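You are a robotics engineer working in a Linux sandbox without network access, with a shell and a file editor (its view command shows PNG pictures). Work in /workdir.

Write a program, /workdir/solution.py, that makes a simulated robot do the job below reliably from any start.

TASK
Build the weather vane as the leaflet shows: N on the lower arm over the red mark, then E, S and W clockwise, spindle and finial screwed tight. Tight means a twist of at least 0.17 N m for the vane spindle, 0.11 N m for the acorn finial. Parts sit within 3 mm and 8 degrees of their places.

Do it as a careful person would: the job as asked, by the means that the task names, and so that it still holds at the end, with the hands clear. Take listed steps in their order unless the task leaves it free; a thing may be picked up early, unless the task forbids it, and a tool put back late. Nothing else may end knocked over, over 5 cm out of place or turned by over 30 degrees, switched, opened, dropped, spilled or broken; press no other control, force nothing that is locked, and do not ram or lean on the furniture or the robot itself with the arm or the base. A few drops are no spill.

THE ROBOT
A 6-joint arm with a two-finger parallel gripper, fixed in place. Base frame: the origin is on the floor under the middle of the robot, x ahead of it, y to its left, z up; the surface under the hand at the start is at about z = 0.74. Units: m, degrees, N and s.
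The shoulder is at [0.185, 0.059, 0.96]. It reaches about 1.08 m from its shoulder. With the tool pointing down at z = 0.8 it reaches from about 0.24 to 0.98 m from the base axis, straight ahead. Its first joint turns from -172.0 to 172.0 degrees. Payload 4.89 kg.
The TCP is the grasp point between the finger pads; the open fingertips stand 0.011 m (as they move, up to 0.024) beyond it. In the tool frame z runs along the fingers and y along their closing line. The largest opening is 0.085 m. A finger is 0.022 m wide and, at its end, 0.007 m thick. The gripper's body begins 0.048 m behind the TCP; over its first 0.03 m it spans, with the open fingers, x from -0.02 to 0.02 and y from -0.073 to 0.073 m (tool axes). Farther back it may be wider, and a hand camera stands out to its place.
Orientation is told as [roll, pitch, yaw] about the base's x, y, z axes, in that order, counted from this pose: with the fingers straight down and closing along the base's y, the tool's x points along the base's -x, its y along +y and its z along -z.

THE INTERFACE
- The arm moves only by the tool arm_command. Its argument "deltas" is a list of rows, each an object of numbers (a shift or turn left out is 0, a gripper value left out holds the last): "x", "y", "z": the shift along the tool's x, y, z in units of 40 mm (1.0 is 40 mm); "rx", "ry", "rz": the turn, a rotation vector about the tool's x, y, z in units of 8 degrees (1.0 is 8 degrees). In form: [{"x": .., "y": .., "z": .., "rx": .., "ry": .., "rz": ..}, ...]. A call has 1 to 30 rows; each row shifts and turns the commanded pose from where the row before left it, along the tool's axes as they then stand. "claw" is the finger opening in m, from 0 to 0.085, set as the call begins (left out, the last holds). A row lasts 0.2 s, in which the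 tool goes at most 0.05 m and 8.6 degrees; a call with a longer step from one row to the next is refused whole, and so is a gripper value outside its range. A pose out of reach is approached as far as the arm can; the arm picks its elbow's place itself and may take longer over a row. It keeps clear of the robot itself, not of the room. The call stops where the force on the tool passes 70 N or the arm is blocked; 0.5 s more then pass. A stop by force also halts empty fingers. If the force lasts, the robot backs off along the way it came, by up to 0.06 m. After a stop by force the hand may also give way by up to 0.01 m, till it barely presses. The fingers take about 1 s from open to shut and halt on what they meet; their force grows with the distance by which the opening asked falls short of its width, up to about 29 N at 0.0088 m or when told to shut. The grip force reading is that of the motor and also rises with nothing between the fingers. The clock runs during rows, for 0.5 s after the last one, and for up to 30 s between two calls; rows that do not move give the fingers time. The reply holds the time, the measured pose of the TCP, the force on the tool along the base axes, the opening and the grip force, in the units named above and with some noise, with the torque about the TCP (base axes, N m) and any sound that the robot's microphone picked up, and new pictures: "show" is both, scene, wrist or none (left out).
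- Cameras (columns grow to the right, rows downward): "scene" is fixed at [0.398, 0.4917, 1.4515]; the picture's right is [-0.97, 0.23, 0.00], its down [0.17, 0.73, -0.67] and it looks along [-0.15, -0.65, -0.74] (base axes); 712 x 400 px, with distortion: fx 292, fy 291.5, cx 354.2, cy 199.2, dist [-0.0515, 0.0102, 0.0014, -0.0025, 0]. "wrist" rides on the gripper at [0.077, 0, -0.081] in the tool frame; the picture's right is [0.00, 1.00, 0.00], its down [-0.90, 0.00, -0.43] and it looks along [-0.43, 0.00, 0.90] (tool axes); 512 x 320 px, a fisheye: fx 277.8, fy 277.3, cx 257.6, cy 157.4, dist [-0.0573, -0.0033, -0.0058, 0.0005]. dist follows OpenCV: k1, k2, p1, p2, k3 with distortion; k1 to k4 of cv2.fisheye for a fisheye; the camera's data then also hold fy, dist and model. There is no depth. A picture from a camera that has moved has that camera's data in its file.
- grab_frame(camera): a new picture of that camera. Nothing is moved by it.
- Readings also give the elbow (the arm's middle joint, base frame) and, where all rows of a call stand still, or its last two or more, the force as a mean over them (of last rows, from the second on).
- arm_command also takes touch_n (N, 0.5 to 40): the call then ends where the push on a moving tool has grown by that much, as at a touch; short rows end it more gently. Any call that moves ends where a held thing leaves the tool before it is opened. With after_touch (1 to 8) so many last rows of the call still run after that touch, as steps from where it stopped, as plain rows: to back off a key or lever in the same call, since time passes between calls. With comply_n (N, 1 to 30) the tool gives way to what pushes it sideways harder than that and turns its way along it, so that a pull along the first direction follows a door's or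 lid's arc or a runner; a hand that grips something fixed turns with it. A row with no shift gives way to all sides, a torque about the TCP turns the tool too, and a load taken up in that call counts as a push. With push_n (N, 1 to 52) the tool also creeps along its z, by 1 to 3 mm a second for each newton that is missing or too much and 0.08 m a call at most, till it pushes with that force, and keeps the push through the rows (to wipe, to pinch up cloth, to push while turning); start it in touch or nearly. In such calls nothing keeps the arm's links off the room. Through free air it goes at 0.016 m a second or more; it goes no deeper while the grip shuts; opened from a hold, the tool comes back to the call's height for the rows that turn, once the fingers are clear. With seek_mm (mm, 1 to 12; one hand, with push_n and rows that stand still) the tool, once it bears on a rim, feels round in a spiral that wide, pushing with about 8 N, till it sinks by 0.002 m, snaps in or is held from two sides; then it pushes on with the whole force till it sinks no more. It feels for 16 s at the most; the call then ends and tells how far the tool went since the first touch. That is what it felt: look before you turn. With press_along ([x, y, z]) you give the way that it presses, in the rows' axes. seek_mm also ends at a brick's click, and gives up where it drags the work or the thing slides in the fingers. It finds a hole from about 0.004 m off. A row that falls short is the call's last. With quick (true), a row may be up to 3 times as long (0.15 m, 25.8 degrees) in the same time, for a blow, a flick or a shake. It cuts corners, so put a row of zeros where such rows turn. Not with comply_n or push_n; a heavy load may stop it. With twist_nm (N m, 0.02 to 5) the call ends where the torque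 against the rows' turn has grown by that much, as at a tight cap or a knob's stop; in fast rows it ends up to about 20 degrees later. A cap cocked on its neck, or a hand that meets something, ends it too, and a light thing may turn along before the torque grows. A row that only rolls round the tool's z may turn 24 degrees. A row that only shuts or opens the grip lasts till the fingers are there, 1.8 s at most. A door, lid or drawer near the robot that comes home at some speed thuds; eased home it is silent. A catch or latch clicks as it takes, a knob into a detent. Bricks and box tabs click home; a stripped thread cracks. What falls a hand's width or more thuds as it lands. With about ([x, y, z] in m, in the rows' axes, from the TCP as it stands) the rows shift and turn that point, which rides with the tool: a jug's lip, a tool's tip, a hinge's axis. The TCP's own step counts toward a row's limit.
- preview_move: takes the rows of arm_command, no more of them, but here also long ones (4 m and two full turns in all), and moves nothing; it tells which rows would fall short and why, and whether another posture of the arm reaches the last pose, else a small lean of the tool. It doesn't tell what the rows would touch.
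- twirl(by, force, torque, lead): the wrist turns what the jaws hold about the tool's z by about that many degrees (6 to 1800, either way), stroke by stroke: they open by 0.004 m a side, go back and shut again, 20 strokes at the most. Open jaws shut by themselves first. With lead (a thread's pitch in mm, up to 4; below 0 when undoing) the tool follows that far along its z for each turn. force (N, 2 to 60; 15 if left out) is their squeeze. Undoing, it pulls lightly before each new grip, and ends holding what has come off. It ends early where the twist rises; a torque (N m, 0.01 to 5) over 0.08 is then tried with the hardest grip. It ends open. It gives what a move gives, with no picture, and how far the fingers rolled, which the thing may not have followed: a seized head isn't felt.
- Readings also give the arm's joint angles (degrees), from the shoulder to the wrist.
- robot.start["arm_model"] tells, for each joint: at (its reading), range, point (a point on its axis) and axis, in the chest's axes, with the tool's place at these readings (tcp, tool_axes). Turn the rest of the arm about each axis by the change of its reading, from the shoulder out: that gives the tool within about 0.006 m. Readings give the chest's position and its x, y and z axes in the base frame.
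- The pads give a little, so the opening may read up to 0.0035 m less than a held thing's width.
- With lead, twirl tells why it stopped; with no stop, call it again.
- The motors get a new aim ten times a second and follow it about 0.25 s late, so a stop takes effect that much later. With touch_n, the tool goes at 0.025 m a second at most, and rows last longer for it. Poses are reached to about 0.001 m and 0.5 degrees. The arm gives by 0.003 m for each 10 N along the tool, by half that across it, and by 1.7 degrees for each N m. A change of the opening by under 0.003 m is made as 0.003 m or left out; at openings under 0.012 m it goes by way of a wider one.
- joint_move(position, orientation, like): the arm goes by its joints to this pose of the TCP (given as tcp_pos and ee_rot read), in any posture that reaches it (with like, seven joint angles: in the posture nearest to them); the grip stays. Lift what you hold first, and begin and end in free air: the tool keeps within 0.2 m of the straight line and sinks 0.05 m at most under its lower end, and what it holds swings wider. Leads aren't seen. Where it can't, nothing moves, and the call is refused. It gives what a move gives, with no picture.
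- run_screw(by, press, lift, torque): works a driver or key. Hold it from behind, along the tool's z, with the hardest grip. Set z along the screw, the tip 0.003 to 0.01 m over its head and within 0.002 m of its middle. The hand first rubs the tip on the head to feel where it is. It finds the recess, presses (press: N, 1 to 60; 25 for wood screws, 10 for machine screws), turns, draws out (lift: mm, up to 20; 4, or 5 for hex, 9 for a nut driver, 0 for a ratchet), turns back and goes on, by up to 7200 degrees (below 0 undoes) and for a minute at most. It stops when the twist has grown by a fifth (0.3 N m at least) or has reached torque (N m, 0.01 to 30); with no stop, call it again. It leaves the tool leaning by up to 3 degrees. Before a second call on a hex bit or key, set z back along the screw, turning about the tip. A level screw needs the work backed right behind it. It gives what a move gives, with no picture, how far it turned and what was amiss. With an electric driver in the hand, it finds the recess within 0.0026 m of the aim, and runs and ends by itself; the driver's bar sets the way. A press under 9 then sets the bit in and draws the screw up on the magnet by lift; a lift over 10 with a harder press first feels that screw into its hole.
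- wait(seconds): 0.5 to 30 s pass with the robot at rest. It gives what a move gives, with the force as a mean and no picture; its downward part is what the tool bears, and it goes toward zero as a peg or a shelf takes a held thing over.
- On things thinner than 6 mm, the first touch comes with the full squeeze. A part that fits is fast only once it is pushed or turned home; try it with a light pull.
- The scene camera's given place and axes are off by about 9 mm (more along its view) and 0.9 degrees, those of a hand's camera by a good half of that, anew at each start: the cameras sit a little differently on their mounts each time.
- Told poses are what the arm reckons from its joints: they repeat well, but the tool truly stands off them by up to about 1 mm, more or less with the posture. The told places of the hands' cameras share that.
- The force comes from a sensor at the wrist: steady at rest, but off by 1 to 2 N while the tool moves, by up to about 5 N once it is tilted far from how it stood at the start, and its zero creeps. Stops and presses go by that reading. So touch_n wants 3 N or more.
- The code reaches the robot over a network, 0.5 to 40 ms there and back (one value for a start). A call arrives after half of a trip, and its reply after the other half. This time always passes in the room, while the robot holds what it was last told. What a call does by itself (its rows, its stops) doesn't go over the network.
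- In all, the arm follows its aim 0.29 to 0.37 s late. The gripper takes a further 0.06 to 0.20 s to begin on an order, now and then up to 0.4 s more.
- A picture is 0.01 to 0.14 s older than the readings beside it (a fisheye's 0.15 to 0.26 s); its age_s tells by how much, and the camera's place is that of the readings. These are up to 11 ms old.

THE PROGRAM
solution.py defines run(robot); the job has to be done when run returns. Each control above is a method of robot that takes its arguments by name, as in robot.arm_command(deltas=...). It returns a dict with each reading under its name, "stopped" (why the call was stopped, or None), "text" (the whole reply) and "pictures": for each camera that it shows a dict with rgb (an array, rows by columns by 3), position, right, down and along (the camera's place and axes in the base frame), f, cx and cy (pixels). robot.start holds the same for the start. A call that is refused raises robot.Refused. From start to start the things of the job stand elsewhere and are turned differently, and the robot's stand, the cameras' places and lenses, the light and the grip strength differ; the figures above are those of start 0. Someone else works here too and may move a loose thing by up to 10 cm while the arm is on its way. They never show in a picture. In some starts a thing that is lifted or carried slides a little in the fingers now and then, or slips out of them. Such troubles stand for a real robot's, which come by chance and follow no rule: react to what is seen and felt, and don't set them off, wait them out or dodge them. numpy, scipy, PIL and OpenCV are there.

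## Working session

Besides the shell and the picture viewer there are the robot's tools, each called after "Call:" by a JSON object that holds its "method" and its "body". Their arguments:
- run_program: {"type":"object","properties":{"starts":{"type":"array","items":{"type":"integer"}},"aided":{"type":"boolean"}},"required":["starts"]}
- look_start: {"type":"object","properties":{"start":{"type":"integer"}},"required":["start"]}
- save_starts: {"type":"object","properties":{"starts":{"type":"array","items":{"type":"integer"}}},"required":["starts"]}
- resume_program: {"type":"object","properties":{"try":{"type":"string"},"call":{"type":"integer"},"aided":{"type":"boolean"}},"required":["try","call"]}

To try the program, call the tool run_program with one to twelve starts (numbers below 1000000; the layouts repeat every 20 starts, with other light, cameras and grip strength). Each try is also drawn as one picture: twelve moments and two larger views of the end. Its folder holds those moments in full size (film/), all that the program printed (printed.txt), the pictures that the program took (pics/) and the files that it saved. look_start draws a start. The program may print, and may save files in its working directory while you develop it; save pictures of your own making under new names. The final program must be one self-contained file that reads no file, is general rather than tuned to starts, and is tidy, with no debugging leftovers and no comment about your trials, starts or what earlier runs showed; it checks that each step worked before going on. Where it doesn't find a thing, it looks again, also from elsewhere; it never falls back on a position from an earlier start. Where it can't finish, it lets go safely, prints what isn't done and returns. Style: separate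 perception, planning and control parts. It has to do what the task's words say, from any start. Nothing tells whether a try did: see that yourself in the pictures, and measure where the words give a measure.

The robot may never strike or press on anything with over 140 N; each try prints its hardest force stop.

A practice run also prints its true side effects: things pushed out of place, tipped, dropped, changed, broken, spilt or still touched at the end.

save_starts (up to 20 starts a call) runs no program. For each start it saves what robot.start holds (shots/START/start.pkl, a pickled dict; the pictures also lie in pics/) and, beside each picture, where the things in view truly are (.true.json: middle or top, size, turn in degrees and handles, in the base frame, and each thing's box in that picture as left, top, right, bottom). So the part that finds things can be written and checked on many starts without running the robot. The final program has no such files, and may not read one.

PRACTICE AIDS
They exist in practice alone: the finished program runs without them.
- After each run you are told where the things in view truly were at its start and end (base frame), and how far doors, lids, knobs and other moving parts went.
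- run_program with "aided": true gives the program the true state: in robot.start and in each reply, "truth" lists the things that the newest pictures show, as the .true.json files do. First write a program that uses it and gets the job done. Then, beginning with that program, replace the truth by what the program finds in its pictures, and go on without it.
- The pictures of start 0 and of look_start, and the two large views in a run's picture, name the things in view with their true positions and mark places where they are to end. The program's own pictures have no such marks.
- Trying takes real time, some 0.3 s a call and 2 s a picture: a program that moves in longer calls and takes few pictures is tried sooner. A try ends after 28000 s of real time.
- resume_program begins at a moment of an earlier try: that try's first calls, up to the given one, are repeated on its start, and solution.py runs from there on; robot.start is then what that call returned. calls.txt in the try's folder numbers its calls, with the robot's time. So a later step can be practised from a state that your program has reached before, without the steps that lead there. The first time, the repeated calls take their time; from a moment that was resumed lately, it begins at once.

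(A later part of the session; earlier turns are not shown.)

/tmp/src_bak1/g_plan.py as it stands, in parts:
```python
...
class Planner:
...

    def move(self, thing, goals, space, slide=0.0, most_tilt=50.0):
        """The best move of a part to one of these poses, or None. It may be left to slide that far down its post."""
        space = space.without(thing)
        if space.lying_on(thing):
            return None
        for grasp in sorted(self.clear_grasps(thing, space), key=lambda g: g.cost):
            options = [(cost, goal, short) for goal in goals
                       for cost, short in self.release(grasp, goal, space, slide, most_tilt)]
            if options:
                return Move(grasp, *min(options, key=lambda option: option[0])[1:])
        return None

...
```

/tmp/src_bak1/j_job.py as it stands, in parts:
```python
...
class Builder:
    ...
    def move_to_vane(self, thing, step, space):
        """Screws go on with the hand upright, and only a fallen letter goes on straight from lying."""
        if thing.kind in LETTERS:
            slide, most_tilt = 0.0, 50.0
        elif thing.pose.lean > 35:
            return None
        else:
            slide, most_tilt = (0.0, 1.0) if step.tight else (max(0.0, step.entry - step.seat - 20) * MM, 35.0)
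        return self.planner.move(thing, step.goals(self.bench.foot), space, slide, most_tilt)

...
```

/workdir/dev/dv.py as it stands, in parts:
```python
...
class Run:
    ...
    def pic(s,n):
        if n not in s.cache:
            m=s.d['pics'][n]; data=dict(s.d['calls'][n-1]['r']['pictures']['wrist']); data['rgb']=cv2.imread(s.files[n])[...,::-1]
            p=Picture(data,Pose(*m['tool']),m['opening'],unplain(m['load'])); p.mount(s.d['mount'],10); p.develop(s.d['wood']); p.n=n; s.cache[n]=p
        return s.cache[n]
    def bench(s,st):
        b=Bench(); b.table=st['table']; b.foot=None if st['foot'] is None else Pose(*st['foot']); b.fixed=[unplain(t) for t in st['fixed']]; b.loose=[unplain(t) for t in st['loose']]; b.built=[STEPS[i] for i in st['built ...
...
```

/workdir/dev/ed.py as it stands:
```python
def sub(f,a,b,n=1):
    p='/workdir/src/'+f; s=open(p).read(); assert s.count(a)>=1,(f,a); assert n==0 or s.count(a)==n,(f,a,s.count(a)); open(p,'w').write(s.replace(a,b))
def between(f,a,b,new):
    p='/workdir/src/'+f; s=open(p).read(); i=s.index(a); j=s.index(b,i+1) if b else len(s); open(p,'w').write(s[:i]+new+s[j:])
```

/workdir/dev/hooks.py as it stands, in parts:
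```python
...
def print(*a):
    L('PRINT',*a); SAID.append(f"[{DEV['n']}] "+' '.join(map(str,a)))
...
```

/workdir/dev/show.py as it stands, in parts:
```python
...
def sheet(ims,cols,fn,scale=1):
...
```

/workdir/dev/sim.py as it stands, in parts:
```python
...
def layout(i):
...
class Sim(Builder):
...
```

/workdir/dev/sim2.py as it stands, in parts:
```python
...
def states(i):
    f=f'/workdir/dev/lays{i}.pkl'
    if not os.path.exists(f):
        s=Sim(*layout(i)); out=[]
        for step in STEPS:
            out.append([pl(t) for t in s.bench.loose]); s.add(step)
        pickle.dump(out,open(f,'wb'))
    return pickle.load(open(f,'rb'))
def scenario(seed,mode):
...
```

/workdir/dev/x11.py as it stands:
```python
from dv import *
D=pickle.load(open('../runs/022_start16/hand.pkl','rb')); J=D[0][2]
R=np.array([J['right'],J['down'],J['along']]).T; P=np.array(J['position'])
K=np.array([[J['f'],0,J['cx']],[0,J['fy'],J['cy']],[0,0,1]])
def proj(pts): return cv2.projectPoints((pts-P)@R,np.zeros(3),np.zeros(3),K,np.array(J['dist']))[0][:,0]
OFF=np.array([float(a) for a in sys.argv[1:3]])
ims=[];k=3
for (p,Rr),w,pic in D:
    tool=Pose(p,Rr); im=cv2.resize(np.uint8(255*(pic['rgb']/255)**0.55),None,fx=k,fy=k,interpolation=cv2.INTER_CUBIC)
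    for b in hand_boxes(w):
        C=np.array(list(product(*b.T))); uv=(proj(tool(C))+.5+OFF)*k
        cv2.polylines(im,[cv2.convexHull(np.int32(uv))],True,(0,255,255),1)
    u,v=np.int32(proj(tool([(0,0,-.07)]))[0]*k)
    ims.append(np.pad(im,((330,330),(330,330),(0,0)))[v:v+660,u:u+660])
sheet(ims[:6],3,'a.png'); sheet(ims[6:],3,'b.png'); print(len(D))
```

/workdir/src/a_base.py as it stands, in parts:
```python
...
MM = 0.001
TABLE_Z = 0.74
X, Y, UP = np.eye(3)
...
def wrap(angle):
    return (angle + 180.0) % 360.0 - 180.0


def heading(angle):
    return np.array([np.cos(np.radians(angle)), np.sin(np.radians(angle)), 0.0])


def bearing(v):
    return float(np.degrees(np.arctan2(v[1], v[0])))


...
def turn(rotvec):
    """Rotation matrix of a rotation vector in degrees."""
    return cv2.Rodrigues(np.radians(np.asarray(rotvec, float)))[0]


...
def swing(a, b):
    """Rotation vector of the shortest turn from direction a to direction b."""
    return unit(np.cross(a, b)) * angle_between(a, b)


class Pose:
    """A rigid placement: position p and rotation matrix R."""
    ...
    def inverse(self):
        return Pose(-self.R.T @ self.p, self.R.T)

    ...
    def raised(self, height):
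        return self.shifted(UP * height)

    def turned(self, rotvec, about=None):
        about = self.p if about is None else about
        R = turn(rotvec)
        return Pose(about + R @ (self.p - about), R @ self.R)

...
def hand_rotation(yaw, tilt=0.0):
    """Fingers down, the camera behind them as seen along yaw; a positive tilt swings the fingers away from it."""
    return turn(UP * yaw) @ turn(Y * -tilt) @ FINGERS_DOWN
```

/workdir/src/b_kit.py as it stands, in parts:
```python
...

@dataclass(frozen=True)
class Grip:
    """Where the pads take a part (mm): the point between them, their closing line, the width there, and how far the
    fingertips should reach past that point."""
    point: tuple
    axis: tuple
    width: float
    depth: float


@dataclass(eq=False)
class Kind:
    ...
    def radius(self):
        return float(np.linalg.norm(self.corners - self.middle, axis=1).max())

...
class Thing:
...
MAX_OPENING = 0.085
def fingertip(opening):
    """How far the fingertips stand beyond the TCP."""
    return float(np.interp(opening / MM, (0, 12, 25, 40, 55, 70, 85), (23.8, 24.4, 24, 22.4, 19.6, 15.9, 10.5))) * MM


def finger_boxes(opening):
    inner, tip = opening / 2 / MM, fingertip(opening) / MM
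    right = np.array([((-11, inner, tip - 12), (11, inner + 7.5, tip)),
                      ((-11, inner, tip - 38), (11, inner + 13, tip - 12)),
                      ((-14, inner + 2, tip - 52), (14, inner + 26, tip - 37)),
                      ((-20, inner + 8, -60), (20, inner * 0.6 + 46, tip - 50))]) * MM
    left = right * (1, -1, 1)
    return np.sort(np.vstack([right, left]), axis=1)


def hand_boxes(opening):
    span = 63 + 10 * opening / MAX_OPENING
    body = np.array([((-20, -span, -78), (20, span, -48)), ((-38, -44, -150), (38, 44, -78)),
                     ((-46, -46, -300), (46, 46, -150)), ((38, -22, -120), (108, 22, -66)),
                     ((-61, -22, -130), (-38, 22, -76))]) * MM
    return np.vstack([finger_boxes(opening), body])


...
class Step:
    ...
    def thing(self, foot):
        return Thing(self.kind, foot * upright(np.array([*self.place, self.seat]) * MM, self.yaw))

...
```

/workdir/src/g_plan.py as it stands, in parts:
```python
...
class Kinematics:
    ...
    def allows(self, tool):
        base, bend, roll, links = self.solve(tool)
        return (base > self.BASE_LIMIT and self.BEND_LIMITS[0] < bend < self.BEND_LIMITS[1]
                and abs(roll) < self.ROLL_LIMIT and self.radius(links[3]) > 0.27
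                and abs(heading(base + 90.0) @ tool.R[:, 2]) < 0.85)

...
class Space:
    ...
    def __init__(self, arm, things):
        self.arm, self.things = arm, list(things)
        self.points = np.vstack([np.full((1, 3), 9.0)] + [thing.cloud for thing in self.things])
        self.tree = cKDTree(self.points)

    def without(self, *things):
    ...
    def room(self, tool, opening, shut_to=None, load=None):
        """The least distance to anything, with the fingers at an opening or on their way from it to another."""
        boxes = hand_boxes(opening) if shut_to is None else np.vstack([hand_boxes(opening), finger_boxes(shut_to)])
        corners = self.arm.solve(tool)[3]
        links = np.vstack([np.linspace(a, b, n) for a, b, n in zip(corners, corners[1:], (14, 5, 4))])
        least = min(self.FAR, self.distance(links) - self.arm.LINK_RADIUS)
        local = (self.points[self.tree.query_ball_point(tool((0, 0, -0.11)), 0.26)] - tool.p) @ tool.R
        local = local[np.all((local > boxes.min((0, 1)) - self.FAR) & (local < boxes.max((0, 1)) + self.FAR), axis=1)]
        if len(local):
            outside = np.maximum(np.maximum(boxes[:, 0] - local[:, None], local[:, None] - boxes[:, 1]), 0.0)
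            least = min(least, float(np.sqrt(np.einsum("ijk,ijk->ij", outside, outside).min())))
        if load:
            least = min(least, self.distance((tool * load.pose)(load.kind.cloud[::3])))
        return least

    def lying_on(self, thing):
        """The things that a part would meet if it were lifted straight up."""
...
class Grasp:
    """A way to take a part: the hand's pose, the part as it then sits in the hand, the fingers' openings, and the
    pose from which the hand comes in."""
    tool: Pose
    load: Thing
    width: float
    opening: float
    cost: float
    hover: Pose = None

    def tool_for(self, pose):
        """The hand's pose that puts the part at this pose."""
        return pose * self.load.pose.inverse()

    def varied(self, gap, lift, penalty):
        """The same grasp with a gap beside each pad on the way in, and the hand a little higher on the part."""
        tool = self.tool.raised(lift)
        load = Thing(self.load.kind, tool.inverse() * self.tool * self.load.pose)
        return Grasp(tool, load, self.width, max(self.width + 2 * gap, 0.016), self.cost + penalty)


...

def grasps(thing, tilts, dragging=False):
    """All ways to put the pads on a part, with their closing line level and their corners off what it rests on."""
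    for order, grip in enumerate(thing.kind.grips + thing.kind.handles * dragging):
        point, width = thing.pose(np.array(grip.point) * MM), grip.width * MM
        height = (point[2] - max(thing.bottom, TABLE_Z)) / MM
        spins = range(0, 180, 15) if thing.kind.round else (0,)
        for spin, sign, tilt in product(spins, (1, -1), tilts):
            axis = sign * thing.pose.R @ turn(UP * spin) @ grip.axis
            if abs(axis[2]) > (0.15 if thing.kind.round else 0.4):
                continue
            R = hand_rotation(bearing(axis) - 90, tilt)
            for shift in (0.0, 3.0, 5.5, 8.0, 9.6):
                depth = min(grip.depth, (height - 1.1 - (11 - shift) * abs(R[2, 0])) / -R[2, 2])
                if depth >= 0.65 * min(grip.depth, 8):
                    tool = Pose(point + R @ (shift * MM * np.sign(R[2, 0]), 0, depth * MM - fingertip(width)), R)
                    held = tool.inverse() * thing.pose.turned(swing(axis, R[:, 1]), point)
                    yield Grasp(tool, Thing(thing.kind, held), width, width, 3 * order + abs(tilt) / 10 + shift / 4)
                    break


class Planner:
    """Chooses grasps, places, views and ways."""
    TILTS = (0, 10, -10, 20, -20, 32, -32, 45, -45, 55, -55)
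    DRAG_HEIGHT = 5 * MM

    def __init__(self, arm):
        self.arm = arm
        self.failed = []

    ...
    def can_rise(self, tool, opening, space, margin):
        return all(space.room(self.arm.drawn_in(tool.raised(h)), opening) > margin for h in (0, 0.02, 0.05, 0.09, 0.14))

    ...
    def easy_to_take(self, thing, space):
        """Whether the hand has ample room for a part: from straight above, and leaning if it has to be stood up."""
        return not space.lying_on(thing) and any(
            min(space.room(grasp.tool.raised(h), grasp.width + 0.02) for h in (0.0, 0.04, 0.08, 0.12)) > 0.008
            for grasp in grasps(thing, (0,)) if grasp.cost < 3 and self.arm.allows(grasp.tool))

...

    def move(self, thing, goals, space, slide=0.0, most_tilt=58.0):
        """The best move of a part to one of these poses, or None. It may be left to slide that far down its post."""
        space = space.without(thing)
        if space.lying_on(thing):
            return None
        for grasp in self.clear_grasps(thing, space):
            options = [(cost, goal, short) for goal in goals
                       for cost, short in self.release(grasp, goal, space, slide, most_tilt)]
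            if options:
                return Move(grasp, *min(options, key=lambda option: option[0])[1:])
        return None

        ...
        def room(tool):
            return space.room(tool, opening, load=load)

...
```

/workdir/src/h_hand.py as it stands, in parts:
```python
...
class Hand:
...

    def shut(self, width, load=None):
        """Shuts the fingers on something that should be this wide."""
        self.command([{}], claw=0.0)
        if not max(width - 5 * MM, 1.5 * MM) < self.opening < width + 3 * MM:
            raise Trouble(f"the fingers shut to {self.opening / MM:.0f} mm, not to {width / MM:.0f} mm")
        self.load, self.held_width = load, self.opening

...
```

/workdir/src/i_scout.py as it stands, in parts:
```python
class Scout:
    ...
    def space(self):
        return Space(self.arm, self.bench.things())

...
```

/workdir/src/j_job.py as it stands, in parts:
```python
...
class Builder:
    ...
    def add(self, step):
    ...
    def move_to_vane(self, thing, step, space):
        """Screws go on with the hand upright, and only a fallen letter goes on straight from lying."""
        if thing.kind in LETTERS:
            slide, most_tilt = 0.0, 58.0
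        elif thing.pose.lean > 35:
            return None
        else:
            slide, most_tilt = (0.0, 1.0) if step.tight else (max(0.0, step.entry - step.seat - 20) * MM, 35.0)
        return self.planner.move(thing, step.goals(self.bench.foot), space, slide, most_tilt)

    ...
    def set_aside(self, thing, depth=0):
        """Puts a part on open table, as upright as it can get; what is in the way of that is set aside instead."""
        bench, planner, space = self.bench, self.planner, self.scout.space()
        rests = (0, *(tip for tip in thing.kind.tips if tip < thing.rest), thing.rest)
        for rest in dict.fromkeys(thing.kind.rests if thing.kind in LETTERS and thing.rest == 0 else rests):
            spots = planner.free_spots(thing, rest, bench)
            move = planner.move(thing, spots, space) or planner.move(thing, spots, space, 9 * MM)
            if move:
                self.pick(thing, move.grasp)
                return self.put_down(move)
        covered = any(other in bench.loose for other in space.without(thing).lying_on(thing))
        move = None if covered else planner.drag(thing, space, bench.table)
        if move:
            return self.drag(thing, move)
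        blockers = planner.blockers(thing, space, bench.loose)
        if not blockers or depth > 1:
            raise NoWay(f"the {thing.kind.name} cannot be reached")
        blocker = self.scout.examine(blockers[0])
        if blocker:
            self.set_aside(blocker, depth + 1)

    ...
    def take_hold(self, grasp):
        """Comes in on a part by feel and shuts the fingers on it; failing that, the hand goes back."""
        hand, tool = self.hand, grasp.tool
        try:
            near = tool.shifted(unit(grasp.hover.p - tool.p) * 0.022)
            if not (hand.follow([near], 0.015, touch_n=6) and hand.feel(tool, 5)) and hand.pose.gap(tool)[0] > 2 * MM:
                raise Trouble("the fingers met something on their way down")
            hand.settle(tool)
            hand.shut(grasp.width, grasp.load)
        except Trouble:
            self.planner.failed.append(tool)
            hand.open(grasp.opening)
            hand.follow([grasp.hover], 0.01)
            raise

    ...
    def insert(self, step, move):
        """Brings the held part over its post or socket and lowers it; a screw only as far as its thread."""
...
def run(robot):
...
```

View /workdir/pics/a.png

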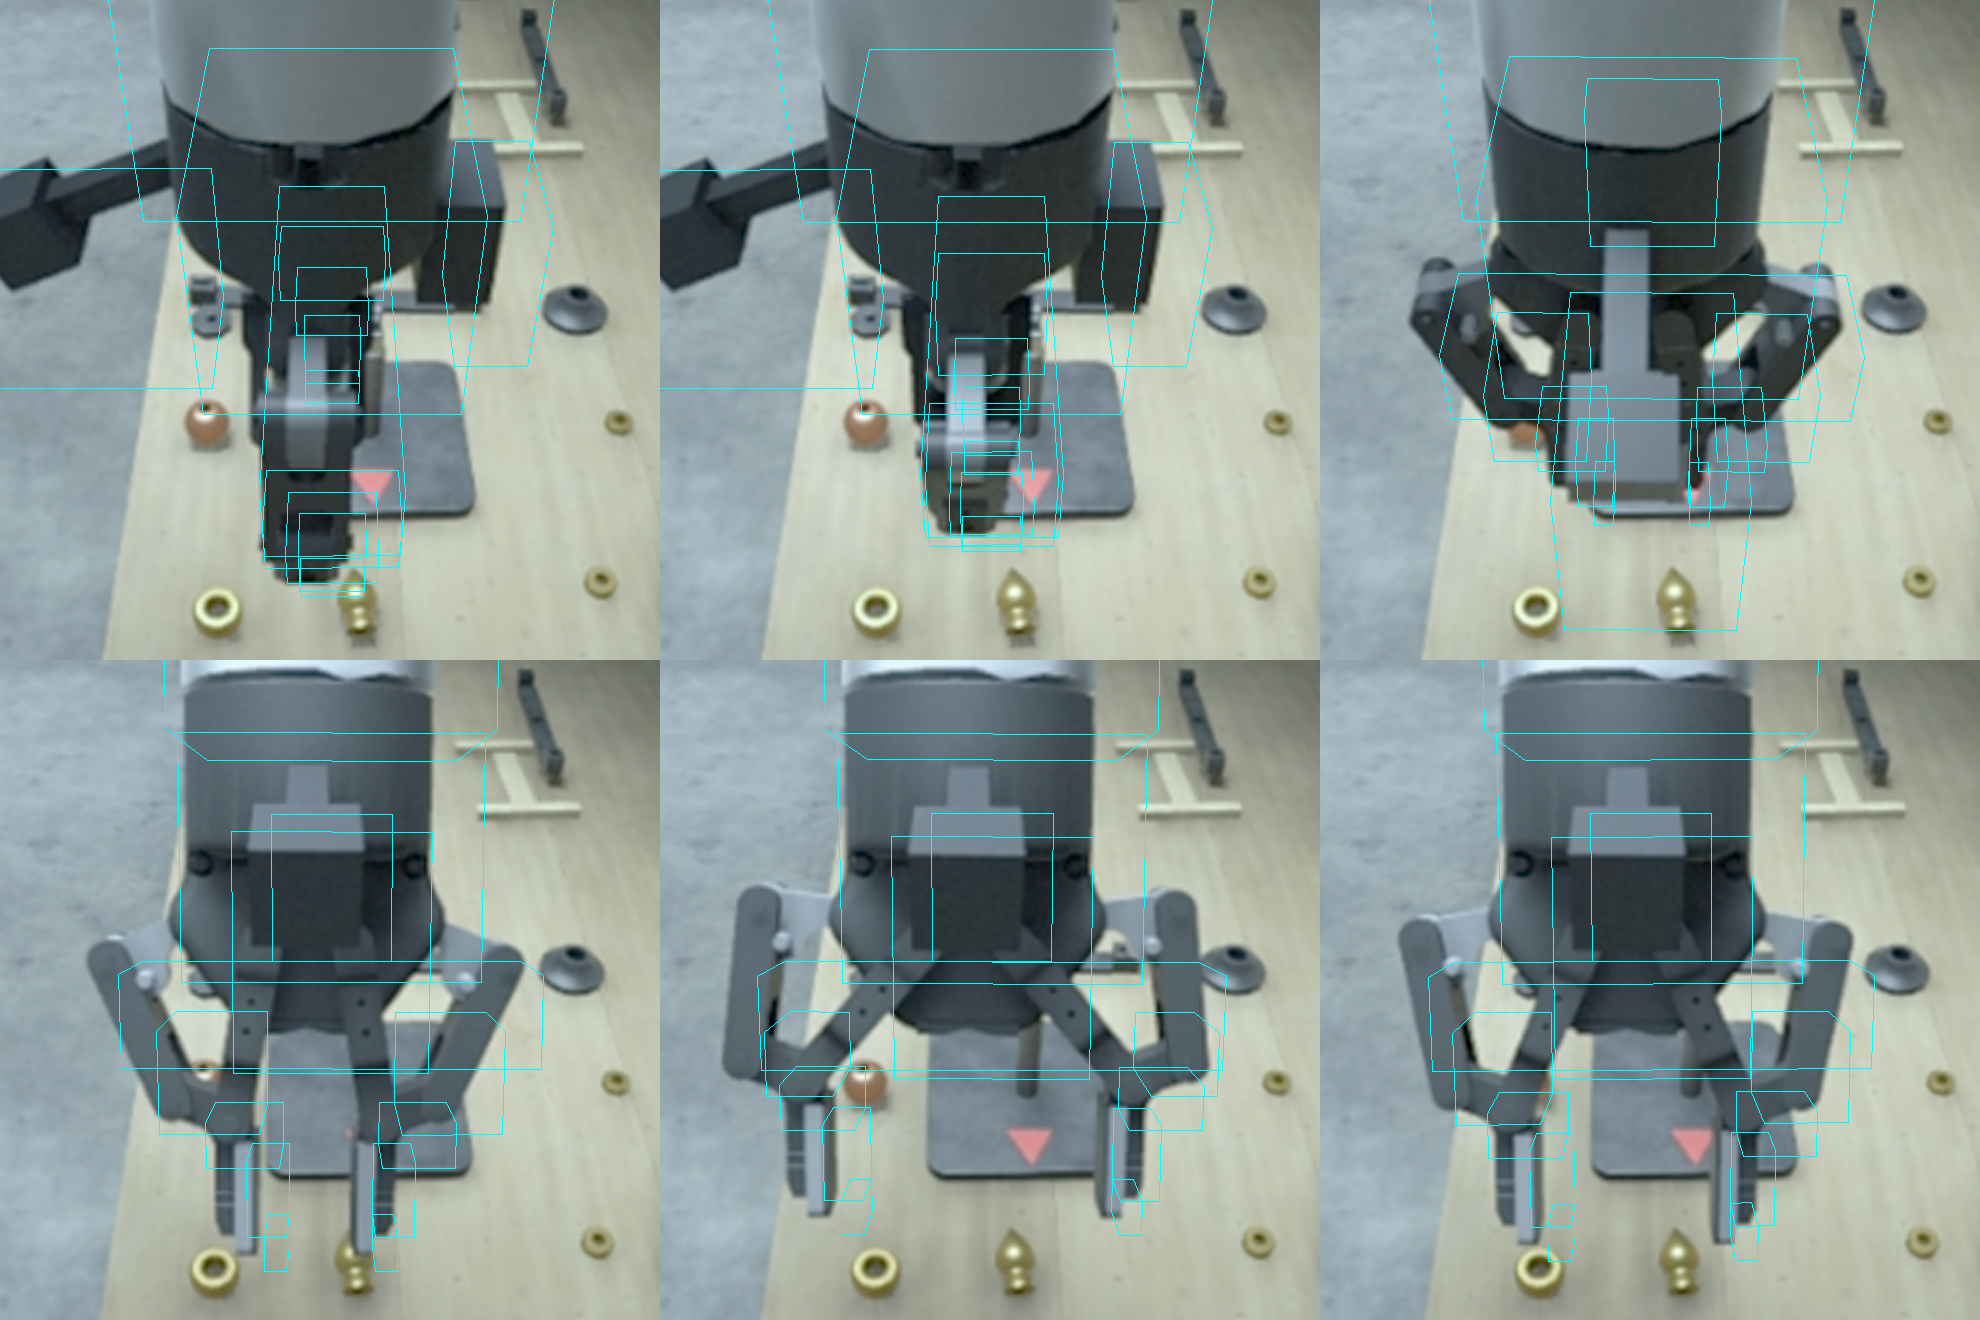

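```bash
cd /workdir/dev; cat >> x11.py <<'E'
# rectified views on the tool's planes, 4 px per mm
out=[]
for idx,ax in ((7,0),(3,1),(4,1),(5,1)):
    (p,Rr),w,pic=D[idx]; tool=Pose(p,Rr); s=3.5
    u,z=np.meshgrid(np.arange(-125,125,1/s),np.arange(-170,35,1/s)); L=np.zeros(u.shape+(3,)); L[...,ax]=u; L[...,2]=z
    uv=proj(tool(L.reshape(-1,3)*MM)).reshape(u.shape+(2,))+OFF
    im=cv2.remap(np.uint8(255*(pic['rgb']/255)**0.5),np.float32(uv),None,cv2.INTER_CUBIC)
    for g in range(-120,125,20):
        cv2.line(im,(int((g+125)*s),0),(int((g+125)*s),12),(255,255,0),1); cv2.putText(im,str(g),(int((g+125)*s)-12,24),0,.4,(255,255,0))
    for g in range(-160,35,20):
        cv2.line(im,(0,int((g+170)*s)),(12,int((g+170)*s)),(255,255,0),1); cv2.putText(im,str(g),(14,int((g+170)*s)+4),0,.4,(255,255,0))
    for b in hand_boxes(w)/MM:
        cv2.rectangle(im,(int((b[0,ax]+125)*s),int((b[0,2]+170)*s)),(int((b[1,ax]+125)*s),int((b[1,2]+170)*s)),(0,255,255),1)
    out.append(im)
sheet(out,2,'b.png')
E
python x11.py -8.3 -6
```

```text
8
```

View /workdir/pics/b.png

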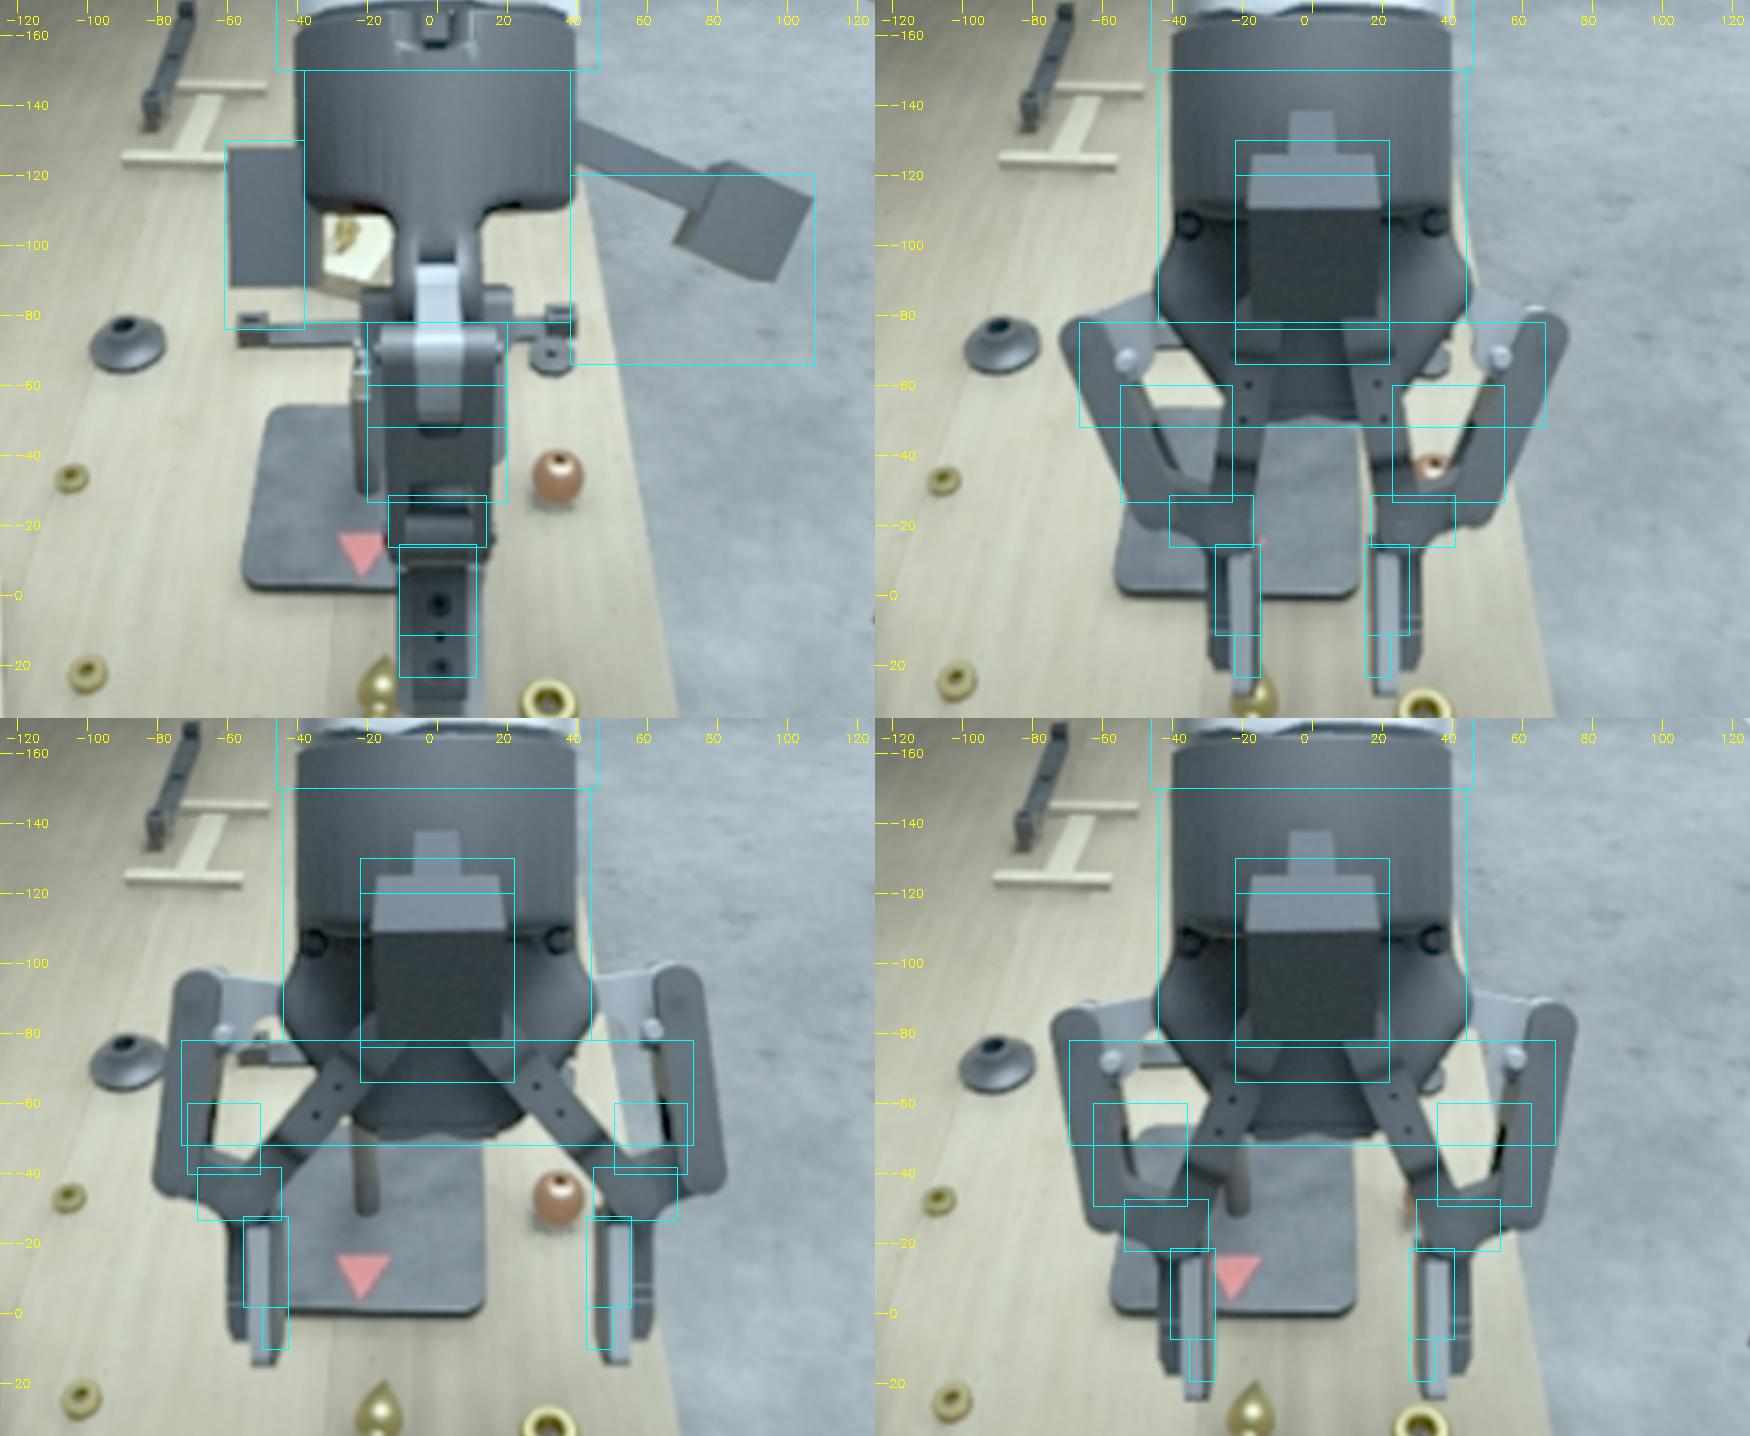

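```bash
cd /workdir/dev; export OMP_NUM_THREADS=1; cat > /tmp/e5.py <<'E'
import sys; sys.path.insert(0,'/workdir/dev')
from ed import *
between('b_kit.py','def finger_boxes','@dataclass(frozen=True)\nclass Step','''@lru_cache(maxsize=256)
def finger_boxes(opening):
    inner, tip = opening / 2 / MM, fingertip(opening) / MM
    right = np.array([((-11, inner, tip - 8), (11, inner + 7.5, tip)),
                      ((-11, inner, tip - 38), (11, inner + 13, tip - 8)),
                      ((-14, inner + 2, tip - 52), (14, inner + 30, tip - 39)),
                      ((-19, inner + 8, -60), (19, inner * 0.6 + 48, tip - 50))]) * MM
    left = right * (1, -1, 1)
    return np.sort(np.vstack([right, left]), axis=1)


@lru_cache(maxsize=256)
def hand_boxes(opening):
    span, knuckles = 67 + 7 * opening / MAX_OPENING, 78 + 20 * opening / MAX_OPENING
    body = [((-20, -span, -knuckles), (20, span, -48)), ((-20, -44, -107), (20, 44, -78)),
            ((-39, -39, -160), (39, 39, -107)), ((-46, -46, -300), (46, 46, -160))]
    fittings = [((62, -17, -125), (107, 17, -79)), ((39, -8, -137), (70, 8, -108)), ((-61, -22, -129), (-32, 22, -83))]
    return np.vstack([finger_boxes(opening), np.array(body + fittings) * MM])


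''')
between('g_plan.py','        local = (self.points[','        if load:','''        local = self.columns[:, np.einsum("ij,ij->j", *[self.columns - np.float32(tool((0, 0, -0.12)))[:, None]] * 2) < 0.06]
        if len(local):
            pass
''') if 0 else None
sub('g_plan.py','''    cost: float
    hover: Pose = None
''','''    cost: float
    hover: Pose = None
    loose: bool = False
''')
sub('g_plan.py','''    pose from which the hand comes in."""''','''    pose from which the hand comes in. In a loose grasp the part may turn as the fingers shut."""''')
sub('g_plan.py','''        return Grasp(tool, load, self.width, max(self.width + 2 * gap, 0.016), self.cost + penalty)''',
'''        opening = float(np.clip(self.width + 2 * gap, 0.016, MAX_OPENING))
        return replace(self, tool=tool, load=load, opening=opening, cost=self.cost + penalty)''')
between('g_plan.py','def grasps(','class Planner','''def pinches(thing):
    """Grips from every side, which hold a small lying part well enough to drag it."""
    kind = thing.kind
    belly = thing.pose(np.array(kind.grips[-1].point) * MM) if kind.round else thing.middle
    for angle in range(0, 180, 15):
        along, across = ((thing.cloud - belly) @ heading(angle + side) for side in (0, 90))
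        span = along[abs(across) < 12 * MM]
        point = thing.pose.inverse()(belly + heading(angle) * (span.min() + span.max()) / 2)
        if np.ptp(span) < 0.07:
            yield Grip(point / MM, heading(angle) @ thing.pose.R, np.ptp(span) / MM,
                       np.clip((belly[2] - thing.bottom) / MM - 1.2, 1.8, 6), loose=True)


def grasps(thing, tilts, dragging=False):
    """All ways to put the pads on a part, with their closing line level and their corners off what it rests on."""
    kind, grips = thing.kind, list(thing.kind.grips)
    if dragging:
        grips += kind.handles or (pinches(thing) if thing.rest else ())
    for order, grip in enumerate(grips):
        point, width = thing.pose(np.array(grip.point) * MM), grip.width * MM
        height = (point[2] - max(thing.bottom, TABLE_Z)) / MM
        spins = range(0, 180, 15) if kind.round and not grip.loose else (0,)
        for spin, sign, tilt in product(spins, (1, -1), tilts):
            axis = sign * thing.pose.R @ turn(UP * spin) @ grip.axis
            if abs(axis[2]) > (0.15 if kind.round else 0.4):
                continue
            R = hand_rotation(bearing(axis) - 90, tilt)
            for shift in (0.0, 3.0, 5.5, 8.0, 9.6):
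                depth = min(grip.depth, (height - 1.1 - (11 - shift) * abs(R[2, 0])) / -R[2, 2])
                if depth >= 0.65 * min(grip.depth, 8):
                    tool = Pose(point + R @ (shift * MM * np.sign(R[2, 0]), 0, depth * MM - fingertip(width)), R)
                    held = Thing(kind, tool.inverse() * thing.pose.turned(swing(axis, R[:, 1]), point))
                    cost = (12 if grip.loose else 3 * order) + abs(tilt) / 10 + shift / 4
                    yield Grasp(tool, held, width, width, cost, loose=grip.loose)
                    break


''')
sub('b_kit.py','''    width: float
    depth: float
''','''    width: float
    depth: float
    loose: bool = False
''')
sub('b_kit.py','''    fingertips should reach past that point."""''','''    fingertips should reach past that point. In a loose grip the part may turn to a smaller width."""''')
sub('g_plan.py','''        return not space.lying_on(thing) and any(
            min(space.room(grasp.tool.raised(h), grasp.width + 0.02) for h in (0.0, 0.04, 0.08, 0.12)) > 0.008
            for grasp in grasps(thing, (0,)) if grasp.cost < 3 and self.arm.allows(grasp.tool))''',
'''        options = list(grasps(thing, (0,)))
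        return not space.lying_on(thing) and any(
            self.can_rise(grasp.tool, grasp.width + 0.02, space, 8 * MM)
            for grasp in options if grasp.cost < options[0].cost + 3 and self.arm.allows(grasp.tool))''')
sub('g_plan.py','''"""Whether the hand has ample room for a part: from straight above, and leaning if it has to be stood up."""''','''"""Whether the hand has ample room to take a part by its best grip from straight above."""''')
sub('h_hand.py','''    def shut(self, width, load=None):
        """Shuts the fingers on something that should be this wide."""''','''    def shut(self, width, load=None, slack=5 * MM):
        """Shuts the fingers on something that should be this wide, or narrower by the slack."""''')
sub('h_hand.py','width - 5 * MM','width - slack')
sub('j_job.py','hand.shut(grasp.width, grasp.load)','hand.shut(grasp.width, grasp.load, grasp.width if grasp.loose else 5 * MM)')
# faster room
between('g_plan.py','        local = (self.points[','        if load:','''        local = np.float32(tool.R.T) @ (self.columns - np.float32(tool.p[:, None]))
        low, high = np.float32(boxes).transpose(1, 2, 0)[..., None]
        local = local[:, np.all((local > low.min(1) - self.FAR) & (local < high.max(1) + self.FAR), axis=0)][:, None]
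        outside = np.maximum(np.maximum(low - local, local - high), 0)
        least = min(least, float(np.sqrt((outside * outside).sum(0).min(initial=1.0))))
''')
sub('g_plan.py','''        self.tree = cKDTree(self.points)
''','''        self.tree, self.columns = cKDTree(self.points), np.ascontiguousarray(self.points.T, np.float32)
''')
E
python /tmp/e5.py; cat > /tmp/p.py <<'E'
import sys; sys.path.insert(0,'/workdir/dev')
from sim2 import *
import cProfile,pstats
s,step,n,i,k=scenario(5,'near')
cProfile.run('s.add(step)','/tmp/prof'); print(s.log); pstats.Stats('/tmp/prof').sort_stats('cumtime').print_stats(22)
E
python /tmp/p.py | cut -c1-150 | tail -32
```

```text
Fri Dec 25 03:06:10 2026    /tmp/prof

         4917115 function calls (4916923 primitive calls) in 45.373 seconds

   Ordered by: cumulative time
   List reduced from 199 to 22 due to restriction <22>

   ncalls  tottime  percall  cumtime  percall filename:lineno(function)
        1    0.000    0.000   45.379   45.379 {built-in method builtins.exec}
        1    0.000    0.000   45.379   45.379 <string>:1(<module>)
        1    0.000    0.000   45.379   45.379 /workdir/dev/sim.py:27(add)
        1    0.001    0.001   45.378   45.378 /workdir/src/j_job.py:128(prepare)
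     6339   21.226    0.003   42.278    0.007 /workdir/src/g_plan.py:87(room)
        7    0.932    0.133   39.353    5.622 /workdir/src/g_plan.py:205(clear_grasps)
        1    0.001    0.001   31.925   31.925 /workdir/src/j_job.py:138(set_aside)
        4    0.000    0.000   30.419    7.605 /workdir/src/g_plan.py:275(move)
   142809   18.450    0.000   18.450    0.000 {method 'reduce' of 'numpy.ufunc' objects}
    11125    0.012    0.000   18.121    0.002 {method 'sum' of 'numpy.ndarray' objects}
        1    0.003    0.003   14.752   14.752 /workdir/src/g_plan.py:287(drag)
        2    0.001    0.000   13.443    6.722 /workdir/src/j_job.py:118(move_to_vane)
       24    0.009    0.000    5.649    0.235 /workdir/src/g_plan.py:302(lane)
       69    0.001    0.000    5.568    0.081 /workdir/src/g_plan.py:241(easy_to_take)
     1187    0.001    0.000    5.353    0.005 {built-in method builtins.any}
     1402    0.003    0.000    5.194    0.004 /workdir/src/g_plan.py:244(<genexpr>)
     1375    0.001    0.000    5.124    0.004 {built-in method builtins.all}
     1343    0.002    0.000    5.032    0.004 /workdir/src/g_plan.py:224(can_rise)
     2775    0.005    0.000    5.029    0.002 /workdir/src/g_plan.py:225(<genexpr>)
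    10728    0.285    0.000    1.848    0.000 /workdir/src/g_plan.py:21(solve)
```

```bash
cd /workdir/dev; export OMP_NUM_THREADS=1; cat > /tmp/e6.py <<'E'
import sys; sys.path.insert(0,'/workdir/dev')
from ed import *
between('g_plan.py','        low, high = np.float32(boxes)','        if load:','''        low, high = np.ascontiguousarray(boxes.transpose(1, 2, 0)[..., None], np.float32)
        local = local.compress(((local > low.min(1) - self.FAR) & (local < high.max(1) + self.FAR)).all(0), axis=1)
        squares = sum((np.minimum(np.maximum(row, a), b) - row) ** 2 for row, a, b in zip(local, low, high))
        least = min(least, float(np.sqrt(squares.min(initial=1.0))))
''')
E
python /tmp/e6.py; python /tmp/p.py | cut -c1-150 | head -20
```

```text
['DRAG71', 'ring0>0t55']
Fri Dec 25 03:06:30 2026    /tmp/prof

         4929793 function calls (4929601 primitive calls) in 9.132 seconds

   Ordered by: cumulative time
   List reduced from 199 to 22 due to restriction <22>

   ncalls  tottime  percall  cumtime  percall filename:lineno(function)
        1    0.000    0.000    9.135    9.135 {built-in method builtins.exec}
        1    0.000    0.000    9.135    9.135 <string>:1(<module>)
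        1    0.000    0.000    9.135    9.135 /workdir/dev/sim.py:27(add)
        1    0.000    0.000    9.135    9.135 /workdir/src/j_job.py:128(prepare)
     6339    0.334    0.000    7.262    0.001 /workdir/src/g_plan.py:87(room)
        7    0.017    0.002    6.768    0.967 /workdir/src/g_plan.py:205(clear_grasps)
        1    0.000    0.000    6.618    6.618 /workdir/src/j_job.py:138(set_aside)
        4    0.000    0.000    5.331    1.333 /workdir/src/g_plan.py:275(move)
     6437    0.409    0.000    4.333    0.001 {built-in method builtins.sum}
    25356    3.924    0.000    3.924    0.000 /workdir/src/g_plan.py:96(<genexpr>)
        1    0.003    0.003    3.590    3.590 /workdir/src/g_plan.py:287(drag)
```

```bash
cd /workdir/dev; export OMP_NUM_THREADS=1; (python sim.py 0 1 2 3 4 5 6 7 8 9 > o1.txt 2>&1 &) ; python sim.py 10 11 12 13 14 15 16 17 18 19 > o2.txt 2>&1; sleep 8; cat o1.txt o2.txt; (timeout 400 python sim2.py near 0 100 > o1.txt 2>&1 &) ; timeout 400 python sim2.py way 100 200 > o2.txt 2>&1; sleep 20; wc -l o1.txt o2.txt; grep -h FAIL o1.txt o2.txt | sort -k5,7 | cut -c1-150
```

```text
0 [] ball0>0t0 ring0>0t0 ring0>0t10 arrow0>0t0 finial83>83t0 finial83>0t32 10s
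1 [] finial83>0t32 5s
2 [] finial83>0t45 5s
3 [] ring0>0t0 finial83>0t32 6s
4 [] ring0>0t0 finial83>0t32 6s
5 [] ring0>0t0 finial83>0t32 6s
6 [] arrow0>0t0 finial83>0t32 7s
7 [] ring0>0t0 finial83>0t32 6s
8 [] washer0>0t0 arrow-90>90t0 ring0>0t0 finial83>0t32 arrow-90>0t45 13s
9 [] ball0>0t0 finial83>0t45 5s
10 [] finial83>83t0 finial83>0t32 8s
11 [] finial83>0t32 6s
12 [] finial83>0t32 5s
13 [] ball0>0t0 finial83>83t0 finial83>0t32 7s
14 [] ball0>0t0 finial83>0t32 [S t32] 6s
15 [] finial83>83t0 finial83>0t32 7s
16 [] ball0>0t0 ring0>0t0 ring0>0t0 finial83>83t0 finial83>83t0 finial83>0t32 10s
17 [] washer0>0t0 ring0>0t0 finial83>83t0 finial83>0t32 8s
18 [] arrow0>0t0 ring0>0t0 finial83>0t32 7s
19 [] finial83>83t0 finial83>0t32 6s
   87 o1.txt
  100 o2.txt
  187 total
near 10 L15 k15 acorn finial 83 [55, 102, 12] r0.39 FAIL the acorn finial cannot be reached 3s
near 4 L14 k15 acorn finial 83 [-33, 54, 24] r0.49 FAIL the acorn finial cannot be reached 3s
near 82 L14 k15 acorn finial 83 [104, 56, 12] r0.49 FAIL the acorn finial cannot be reached 2s
way 157 L0 k4 compass arm 0 [-38, 31, 22] r0.53 FAIL the compass arm cannot be reached 1s
near 58 L10 k4 compass arm 180 [18, 29, 22] r0.58 FAIL the compass arm cannot be reached 2s
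near 20 L17 k4 compass arm 90 [-39, 36, 23] r0.58 FAIL the compass arm cannot be reached 2s
near 8 L14 k5 iron washer 0 [-1, 64, 16] r0.48 FAIL the iron washer cannot be reached 1s
near 16 L10 k9 letter E 90 [-13, -210, 3] r0.82 FAIL the letter E cannot be reached 3s
way 130 L14 k7 letter N -90 [242, -29, 27] r0.61 W0>90t45s9 N-90>90t0 N-90>90t0 N-90>90t0 N-90>90t0 FAIL no way to take it was found 13s
way 165 L11 k7 letter N -90 [105, 9, 3] r0.61 FAIL the letter N cannot be reached 2s
near 33 L17 k7 letter N 90 [51, -58, 15] r0.49 FAIL the letter N cannot be reached 2s
way 135 L9 k8 letter S -90 [-97, -11, 3] r0.78 FAIL the letter S cannot be reached 5s
way 105 L5 k10 letter W -90 [-129, 21, 3] r0.75 FAIL the letter W cannot be reached 3s
way 121 L5 k10 letter W -90 [-95, 40, 3] r0.76 FAIL the letter W cannot be reached 4s
near 42 L1 k12 small brass ring 0 [-8, -96, 4] r0.77 FAIL the small brass ring cannot be reached 5s
near 79 L2 k14 small brass ring 0 [-20, -43, 16] r0.74 FAIL the small brass ring cannot be reached 10s
way 174 L7 k14 small brass ring 0 [-39, 8, 16] r0.78 FAIL the small brass ring cannot be reached 4s
near 23 L0 k11 small copper ball 0 [-85, 0, 14] r0.52 FAIL the small copper ball cannot be reached 3s
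near 40 L11 k11 small copper ball 0 [89, -1, 14] r0.61 FAIL the small copper ball cannot be reached 4s
near 56 L7 k11 small copper ball 0 [-40, 63, 26] r0.78 FAIL the small copper ball cannot be reached 8s
near 67 L15 k6 spindle 90 [-3, 50, 24] r0.46 FAIL the spindle cannot be reached 3s
way 137 L9 k13 vane arrow -90 [1, 64, 22] r0.69 FAIL the vane arrow cannot be reached 3s
near 14 L3 k13 vane arrow 90 [61, -45, 22] r0.77 FAIL the vane arrow cannot be reached 2s
near 28 L13 k13 vane arrow 90 [42, 15, 22] r0.62 FAIL the vane arrow cannot be reached 2s
near 55 L19 k13 vane arrow 90 [37, -49, 22] r0.40 FAIL the vane arrow cannot be reached 3s
near 9 L8 k13 vane arrow 90 [-20, 28, 22] r0.67 FAIL the vane arrow cannot be reached 4s
```

```bash
cd /workdir/dev; export OMP_NUM_THREADS=1; cat > /tmp/e7.py <<'E'
import sys; sys.path.insert(0,'/workdir/dev')
from ed import *
sub('g_plan.py','most_tilt=58.0','most_tilt=50.0')
sub('j_job.py','slide, most_tilt = 0.0, 58.0','slide, most_tilt = 0.0, 50.0')
sub('j_job.py','planner.move(thing, spots, space, 9 * MM)','planner.move(thing, spots, space, 9 * MM, 58.0)')
E
python /tmp/e7.py; rm lays*.pkl; (python -c "
from sim2 import *
for i in range(10): states(i)" > /dev/null 2>&1 &) ; python -c "
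from sim2 import *
for i in range(10,20): states(i)"; sleep 10; (timeout 420 python sim2.py move 1000 1400 > o1.txt 2>&1 &) ; timeout 420 python sim2.py move 2000 2400 > o2.txt 2>&1; sleep 20; wc -l o1.txt o2.txt; grep -h -E "FAIL|DRAG|t55| s9" o1.txt o2.txt | sort -k5,7 | cut -c1-150
```

```text
  299 o1.txt
  301 o2.txt
  600 total
move 1030 L7 k3 compass arm 0 [-137, -438, 10] r0.97 ring0>0t0 arm0>0t55 1s
move 1229 L6 k4 compass arm 0 [-309, 255, 11] r0.97 FAIL the compass arm cannot be reached 2s
move 1336 L6 k4 compass arm 0 [-370, 229, 11] r0.98 FAIL the compass arm cannot be reached 2s
move 2214 L6 k4 compass arm 0 [-383, 189, 11] r0.95 FAIL the compass arm cannot be reached 2s
move 1025 L14 k13 vane arrow 0 [-77, -123, 28] r0.67 DRAG40 arrow0>0t0 1s
move 1045 L14 k13 vane arrow 0 [-87, -109, 28] r0.66 DRAG40 arrow0>0t0 1s
move 1053 L5 k13 vane arrow 0 [120, 13, 28] r0.68 DRAG60 arrow0>0t32 2s
move 2158 L5 k13 vane arrow 0 [112, 29, 28] r0.70 DRAG70 arrow0>0t32 2s
```

```bash
cd /workdir/dev; export OMP_NUM_THREADS=1; cat > /tmp/p.py <<'E'
import sys; sys.path.insert(0,'/workdir/dev')
from sim2 import *
for i in range(20):
    s=Sim(*layout(i)); A=s.planner.arm
    far=sorted(s.bench.loose,key=lambda t:-A.radius(t.middle))[:3]
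    reach=max(r for r in np.arange(.6,1.1,.005) if A.allows(Pose(A.shoulder*(1,1,0)+X*r+UP*.765,hand_rotation(0))))
    print(i,A.shoulder.round(3),f'reach {reach:.2f} foot {A.radius(s.bench.foot.p):.2f}',[(t.kind.name[-6:],round(A.radius(t.middle),2),round(wrap(2*(t.pose.yaw-bearing(t.middle-A.shoulder)))/2)) for t in far])
E
python /tmp/p.py
```

```text
0 [0.06 0.   0.96] reach 0.92 foot 0.49 [(' arrow', 0.72, -36), ('washer', 0.7, 79), ('ss arm', 0.68, 41)]
1 [ 0.06 -0.    0.96] reach 0.92 foot 0.68 [('ss arm', 0.86, 70), (' arrow', 0.74, -85), ('ss arm', 0.72, 67)]
2 [ 0.06 -0.    0.96] reach 0.92 foot 0.70 [(' arrow', 0.92, 16), ('s ring', 0.87, 57), ('ss arm', 0.8, 36)]
3 [0.06 0.   0.96] reach 0.92 foot 0.72 [('ss arm', 0.86, 77), (' arrow', 0.8, 9), ('ss arm', 0.76, 32)]
4 [0.06 0.   0.96] reach 0.92 foot 0.55 [('ss arm', 0.84, -6), ('ss arm', 0.71, 56), (' arrow', 0.7, -89)]
5 [0.06 0.   0.96] reach 0.92 foot 0.69 [('ss arm', 0.89, 51), ('washer', 0.85, 66), ('ss arm', 0.84, 64)]
6 [0.06 0.   0.96] reach 0.92 foot 0.61 [('ss arm', 0.92, 70), ('s ring', 0.74, 43), ('ss arm', 0.74, 30)]
7 [0.06 0.   0.96] reach 0.92 foot 0.74 [('ss arm', 0.89, 66), ('ss arm', 0.87, 60), ('s ring', 0.78, 35)]
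8 [0.06 0.   0.96] reach 0.92 foot 0.67 [('r ball', 0.86, 68), (' arrow', 0.85, -77), ('s ring', 0.81, 44)]
9 [0.06 0.   0.96] reach 0.92 foot 0.69 [('ss arm', 0.97, 11), ('pindle', 0.89, 67), (' arrow', 0.84, 18)]
10 [ 0.06 -0.    0.96] reach 0.92 foot 0.61 [('ss arm', 0.78, -49), ('s ring', 0.74, 57), ('r ball', 0.72, 75)]
11 [ 0.06 -0.    0.96] reach 0.92 foot 0.56 [('pindle', 0.71, 81), ('ss arm', 0.68, 80), (' arrow', 0.63, 41)]
12 [0.06 0.   0.96] reach 0.92 foot 0.77 [(' arrow', 0.94, 56), ('r ball', 0.85, 72), ('ss arm', 0.84, 60)]
13 [0.06 0.   0.96] reach 0.92 foot 0.58 [('ss arm', 0.91, 36), ('ss arm', 0.85, 45), (' arrow', 0.82, -10)]
14 [0.06 0.   0.96] reach 0.92 foot 0.54 [('s ring', 0.95, 60), ('ss arm', 0.81, -88), ('collar', 0.78, 50)]
15 [ 0.06 -0.    0.96] reach 0.92 foot 0.50 [('ss arm', 0.81, 55), ('ss arm', 0.74, 36), ('tter E', 0.67, 34)]
16 [0.06 0.   0.96] reach 0.92 foot 0.50 [('ss arm', 0.88, 51), (' arrow', 0.79, 15), ('pindle', 0.72, 71)]
17 [0.06 0.   0.96] reach 0.92 foot 0.54 [('finial', 0.83, -45), ('ss arm', 0.83, 78), (' arrow', 0.79, -82)]
18 [ 0.06 -0.    0.96] reach 0.92 foot 0.55 [('r ball', 0.85, 55), ('r ball', 0.72, 76), ('ss arm', 0.71, 67)]
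19 [0.06 0.   0.96] reach 0.92 foot 0.44 [('ss arm', 0.81, 62), ('s ring', 0.8, 66), ('s ring', 0.76, 78)]
```

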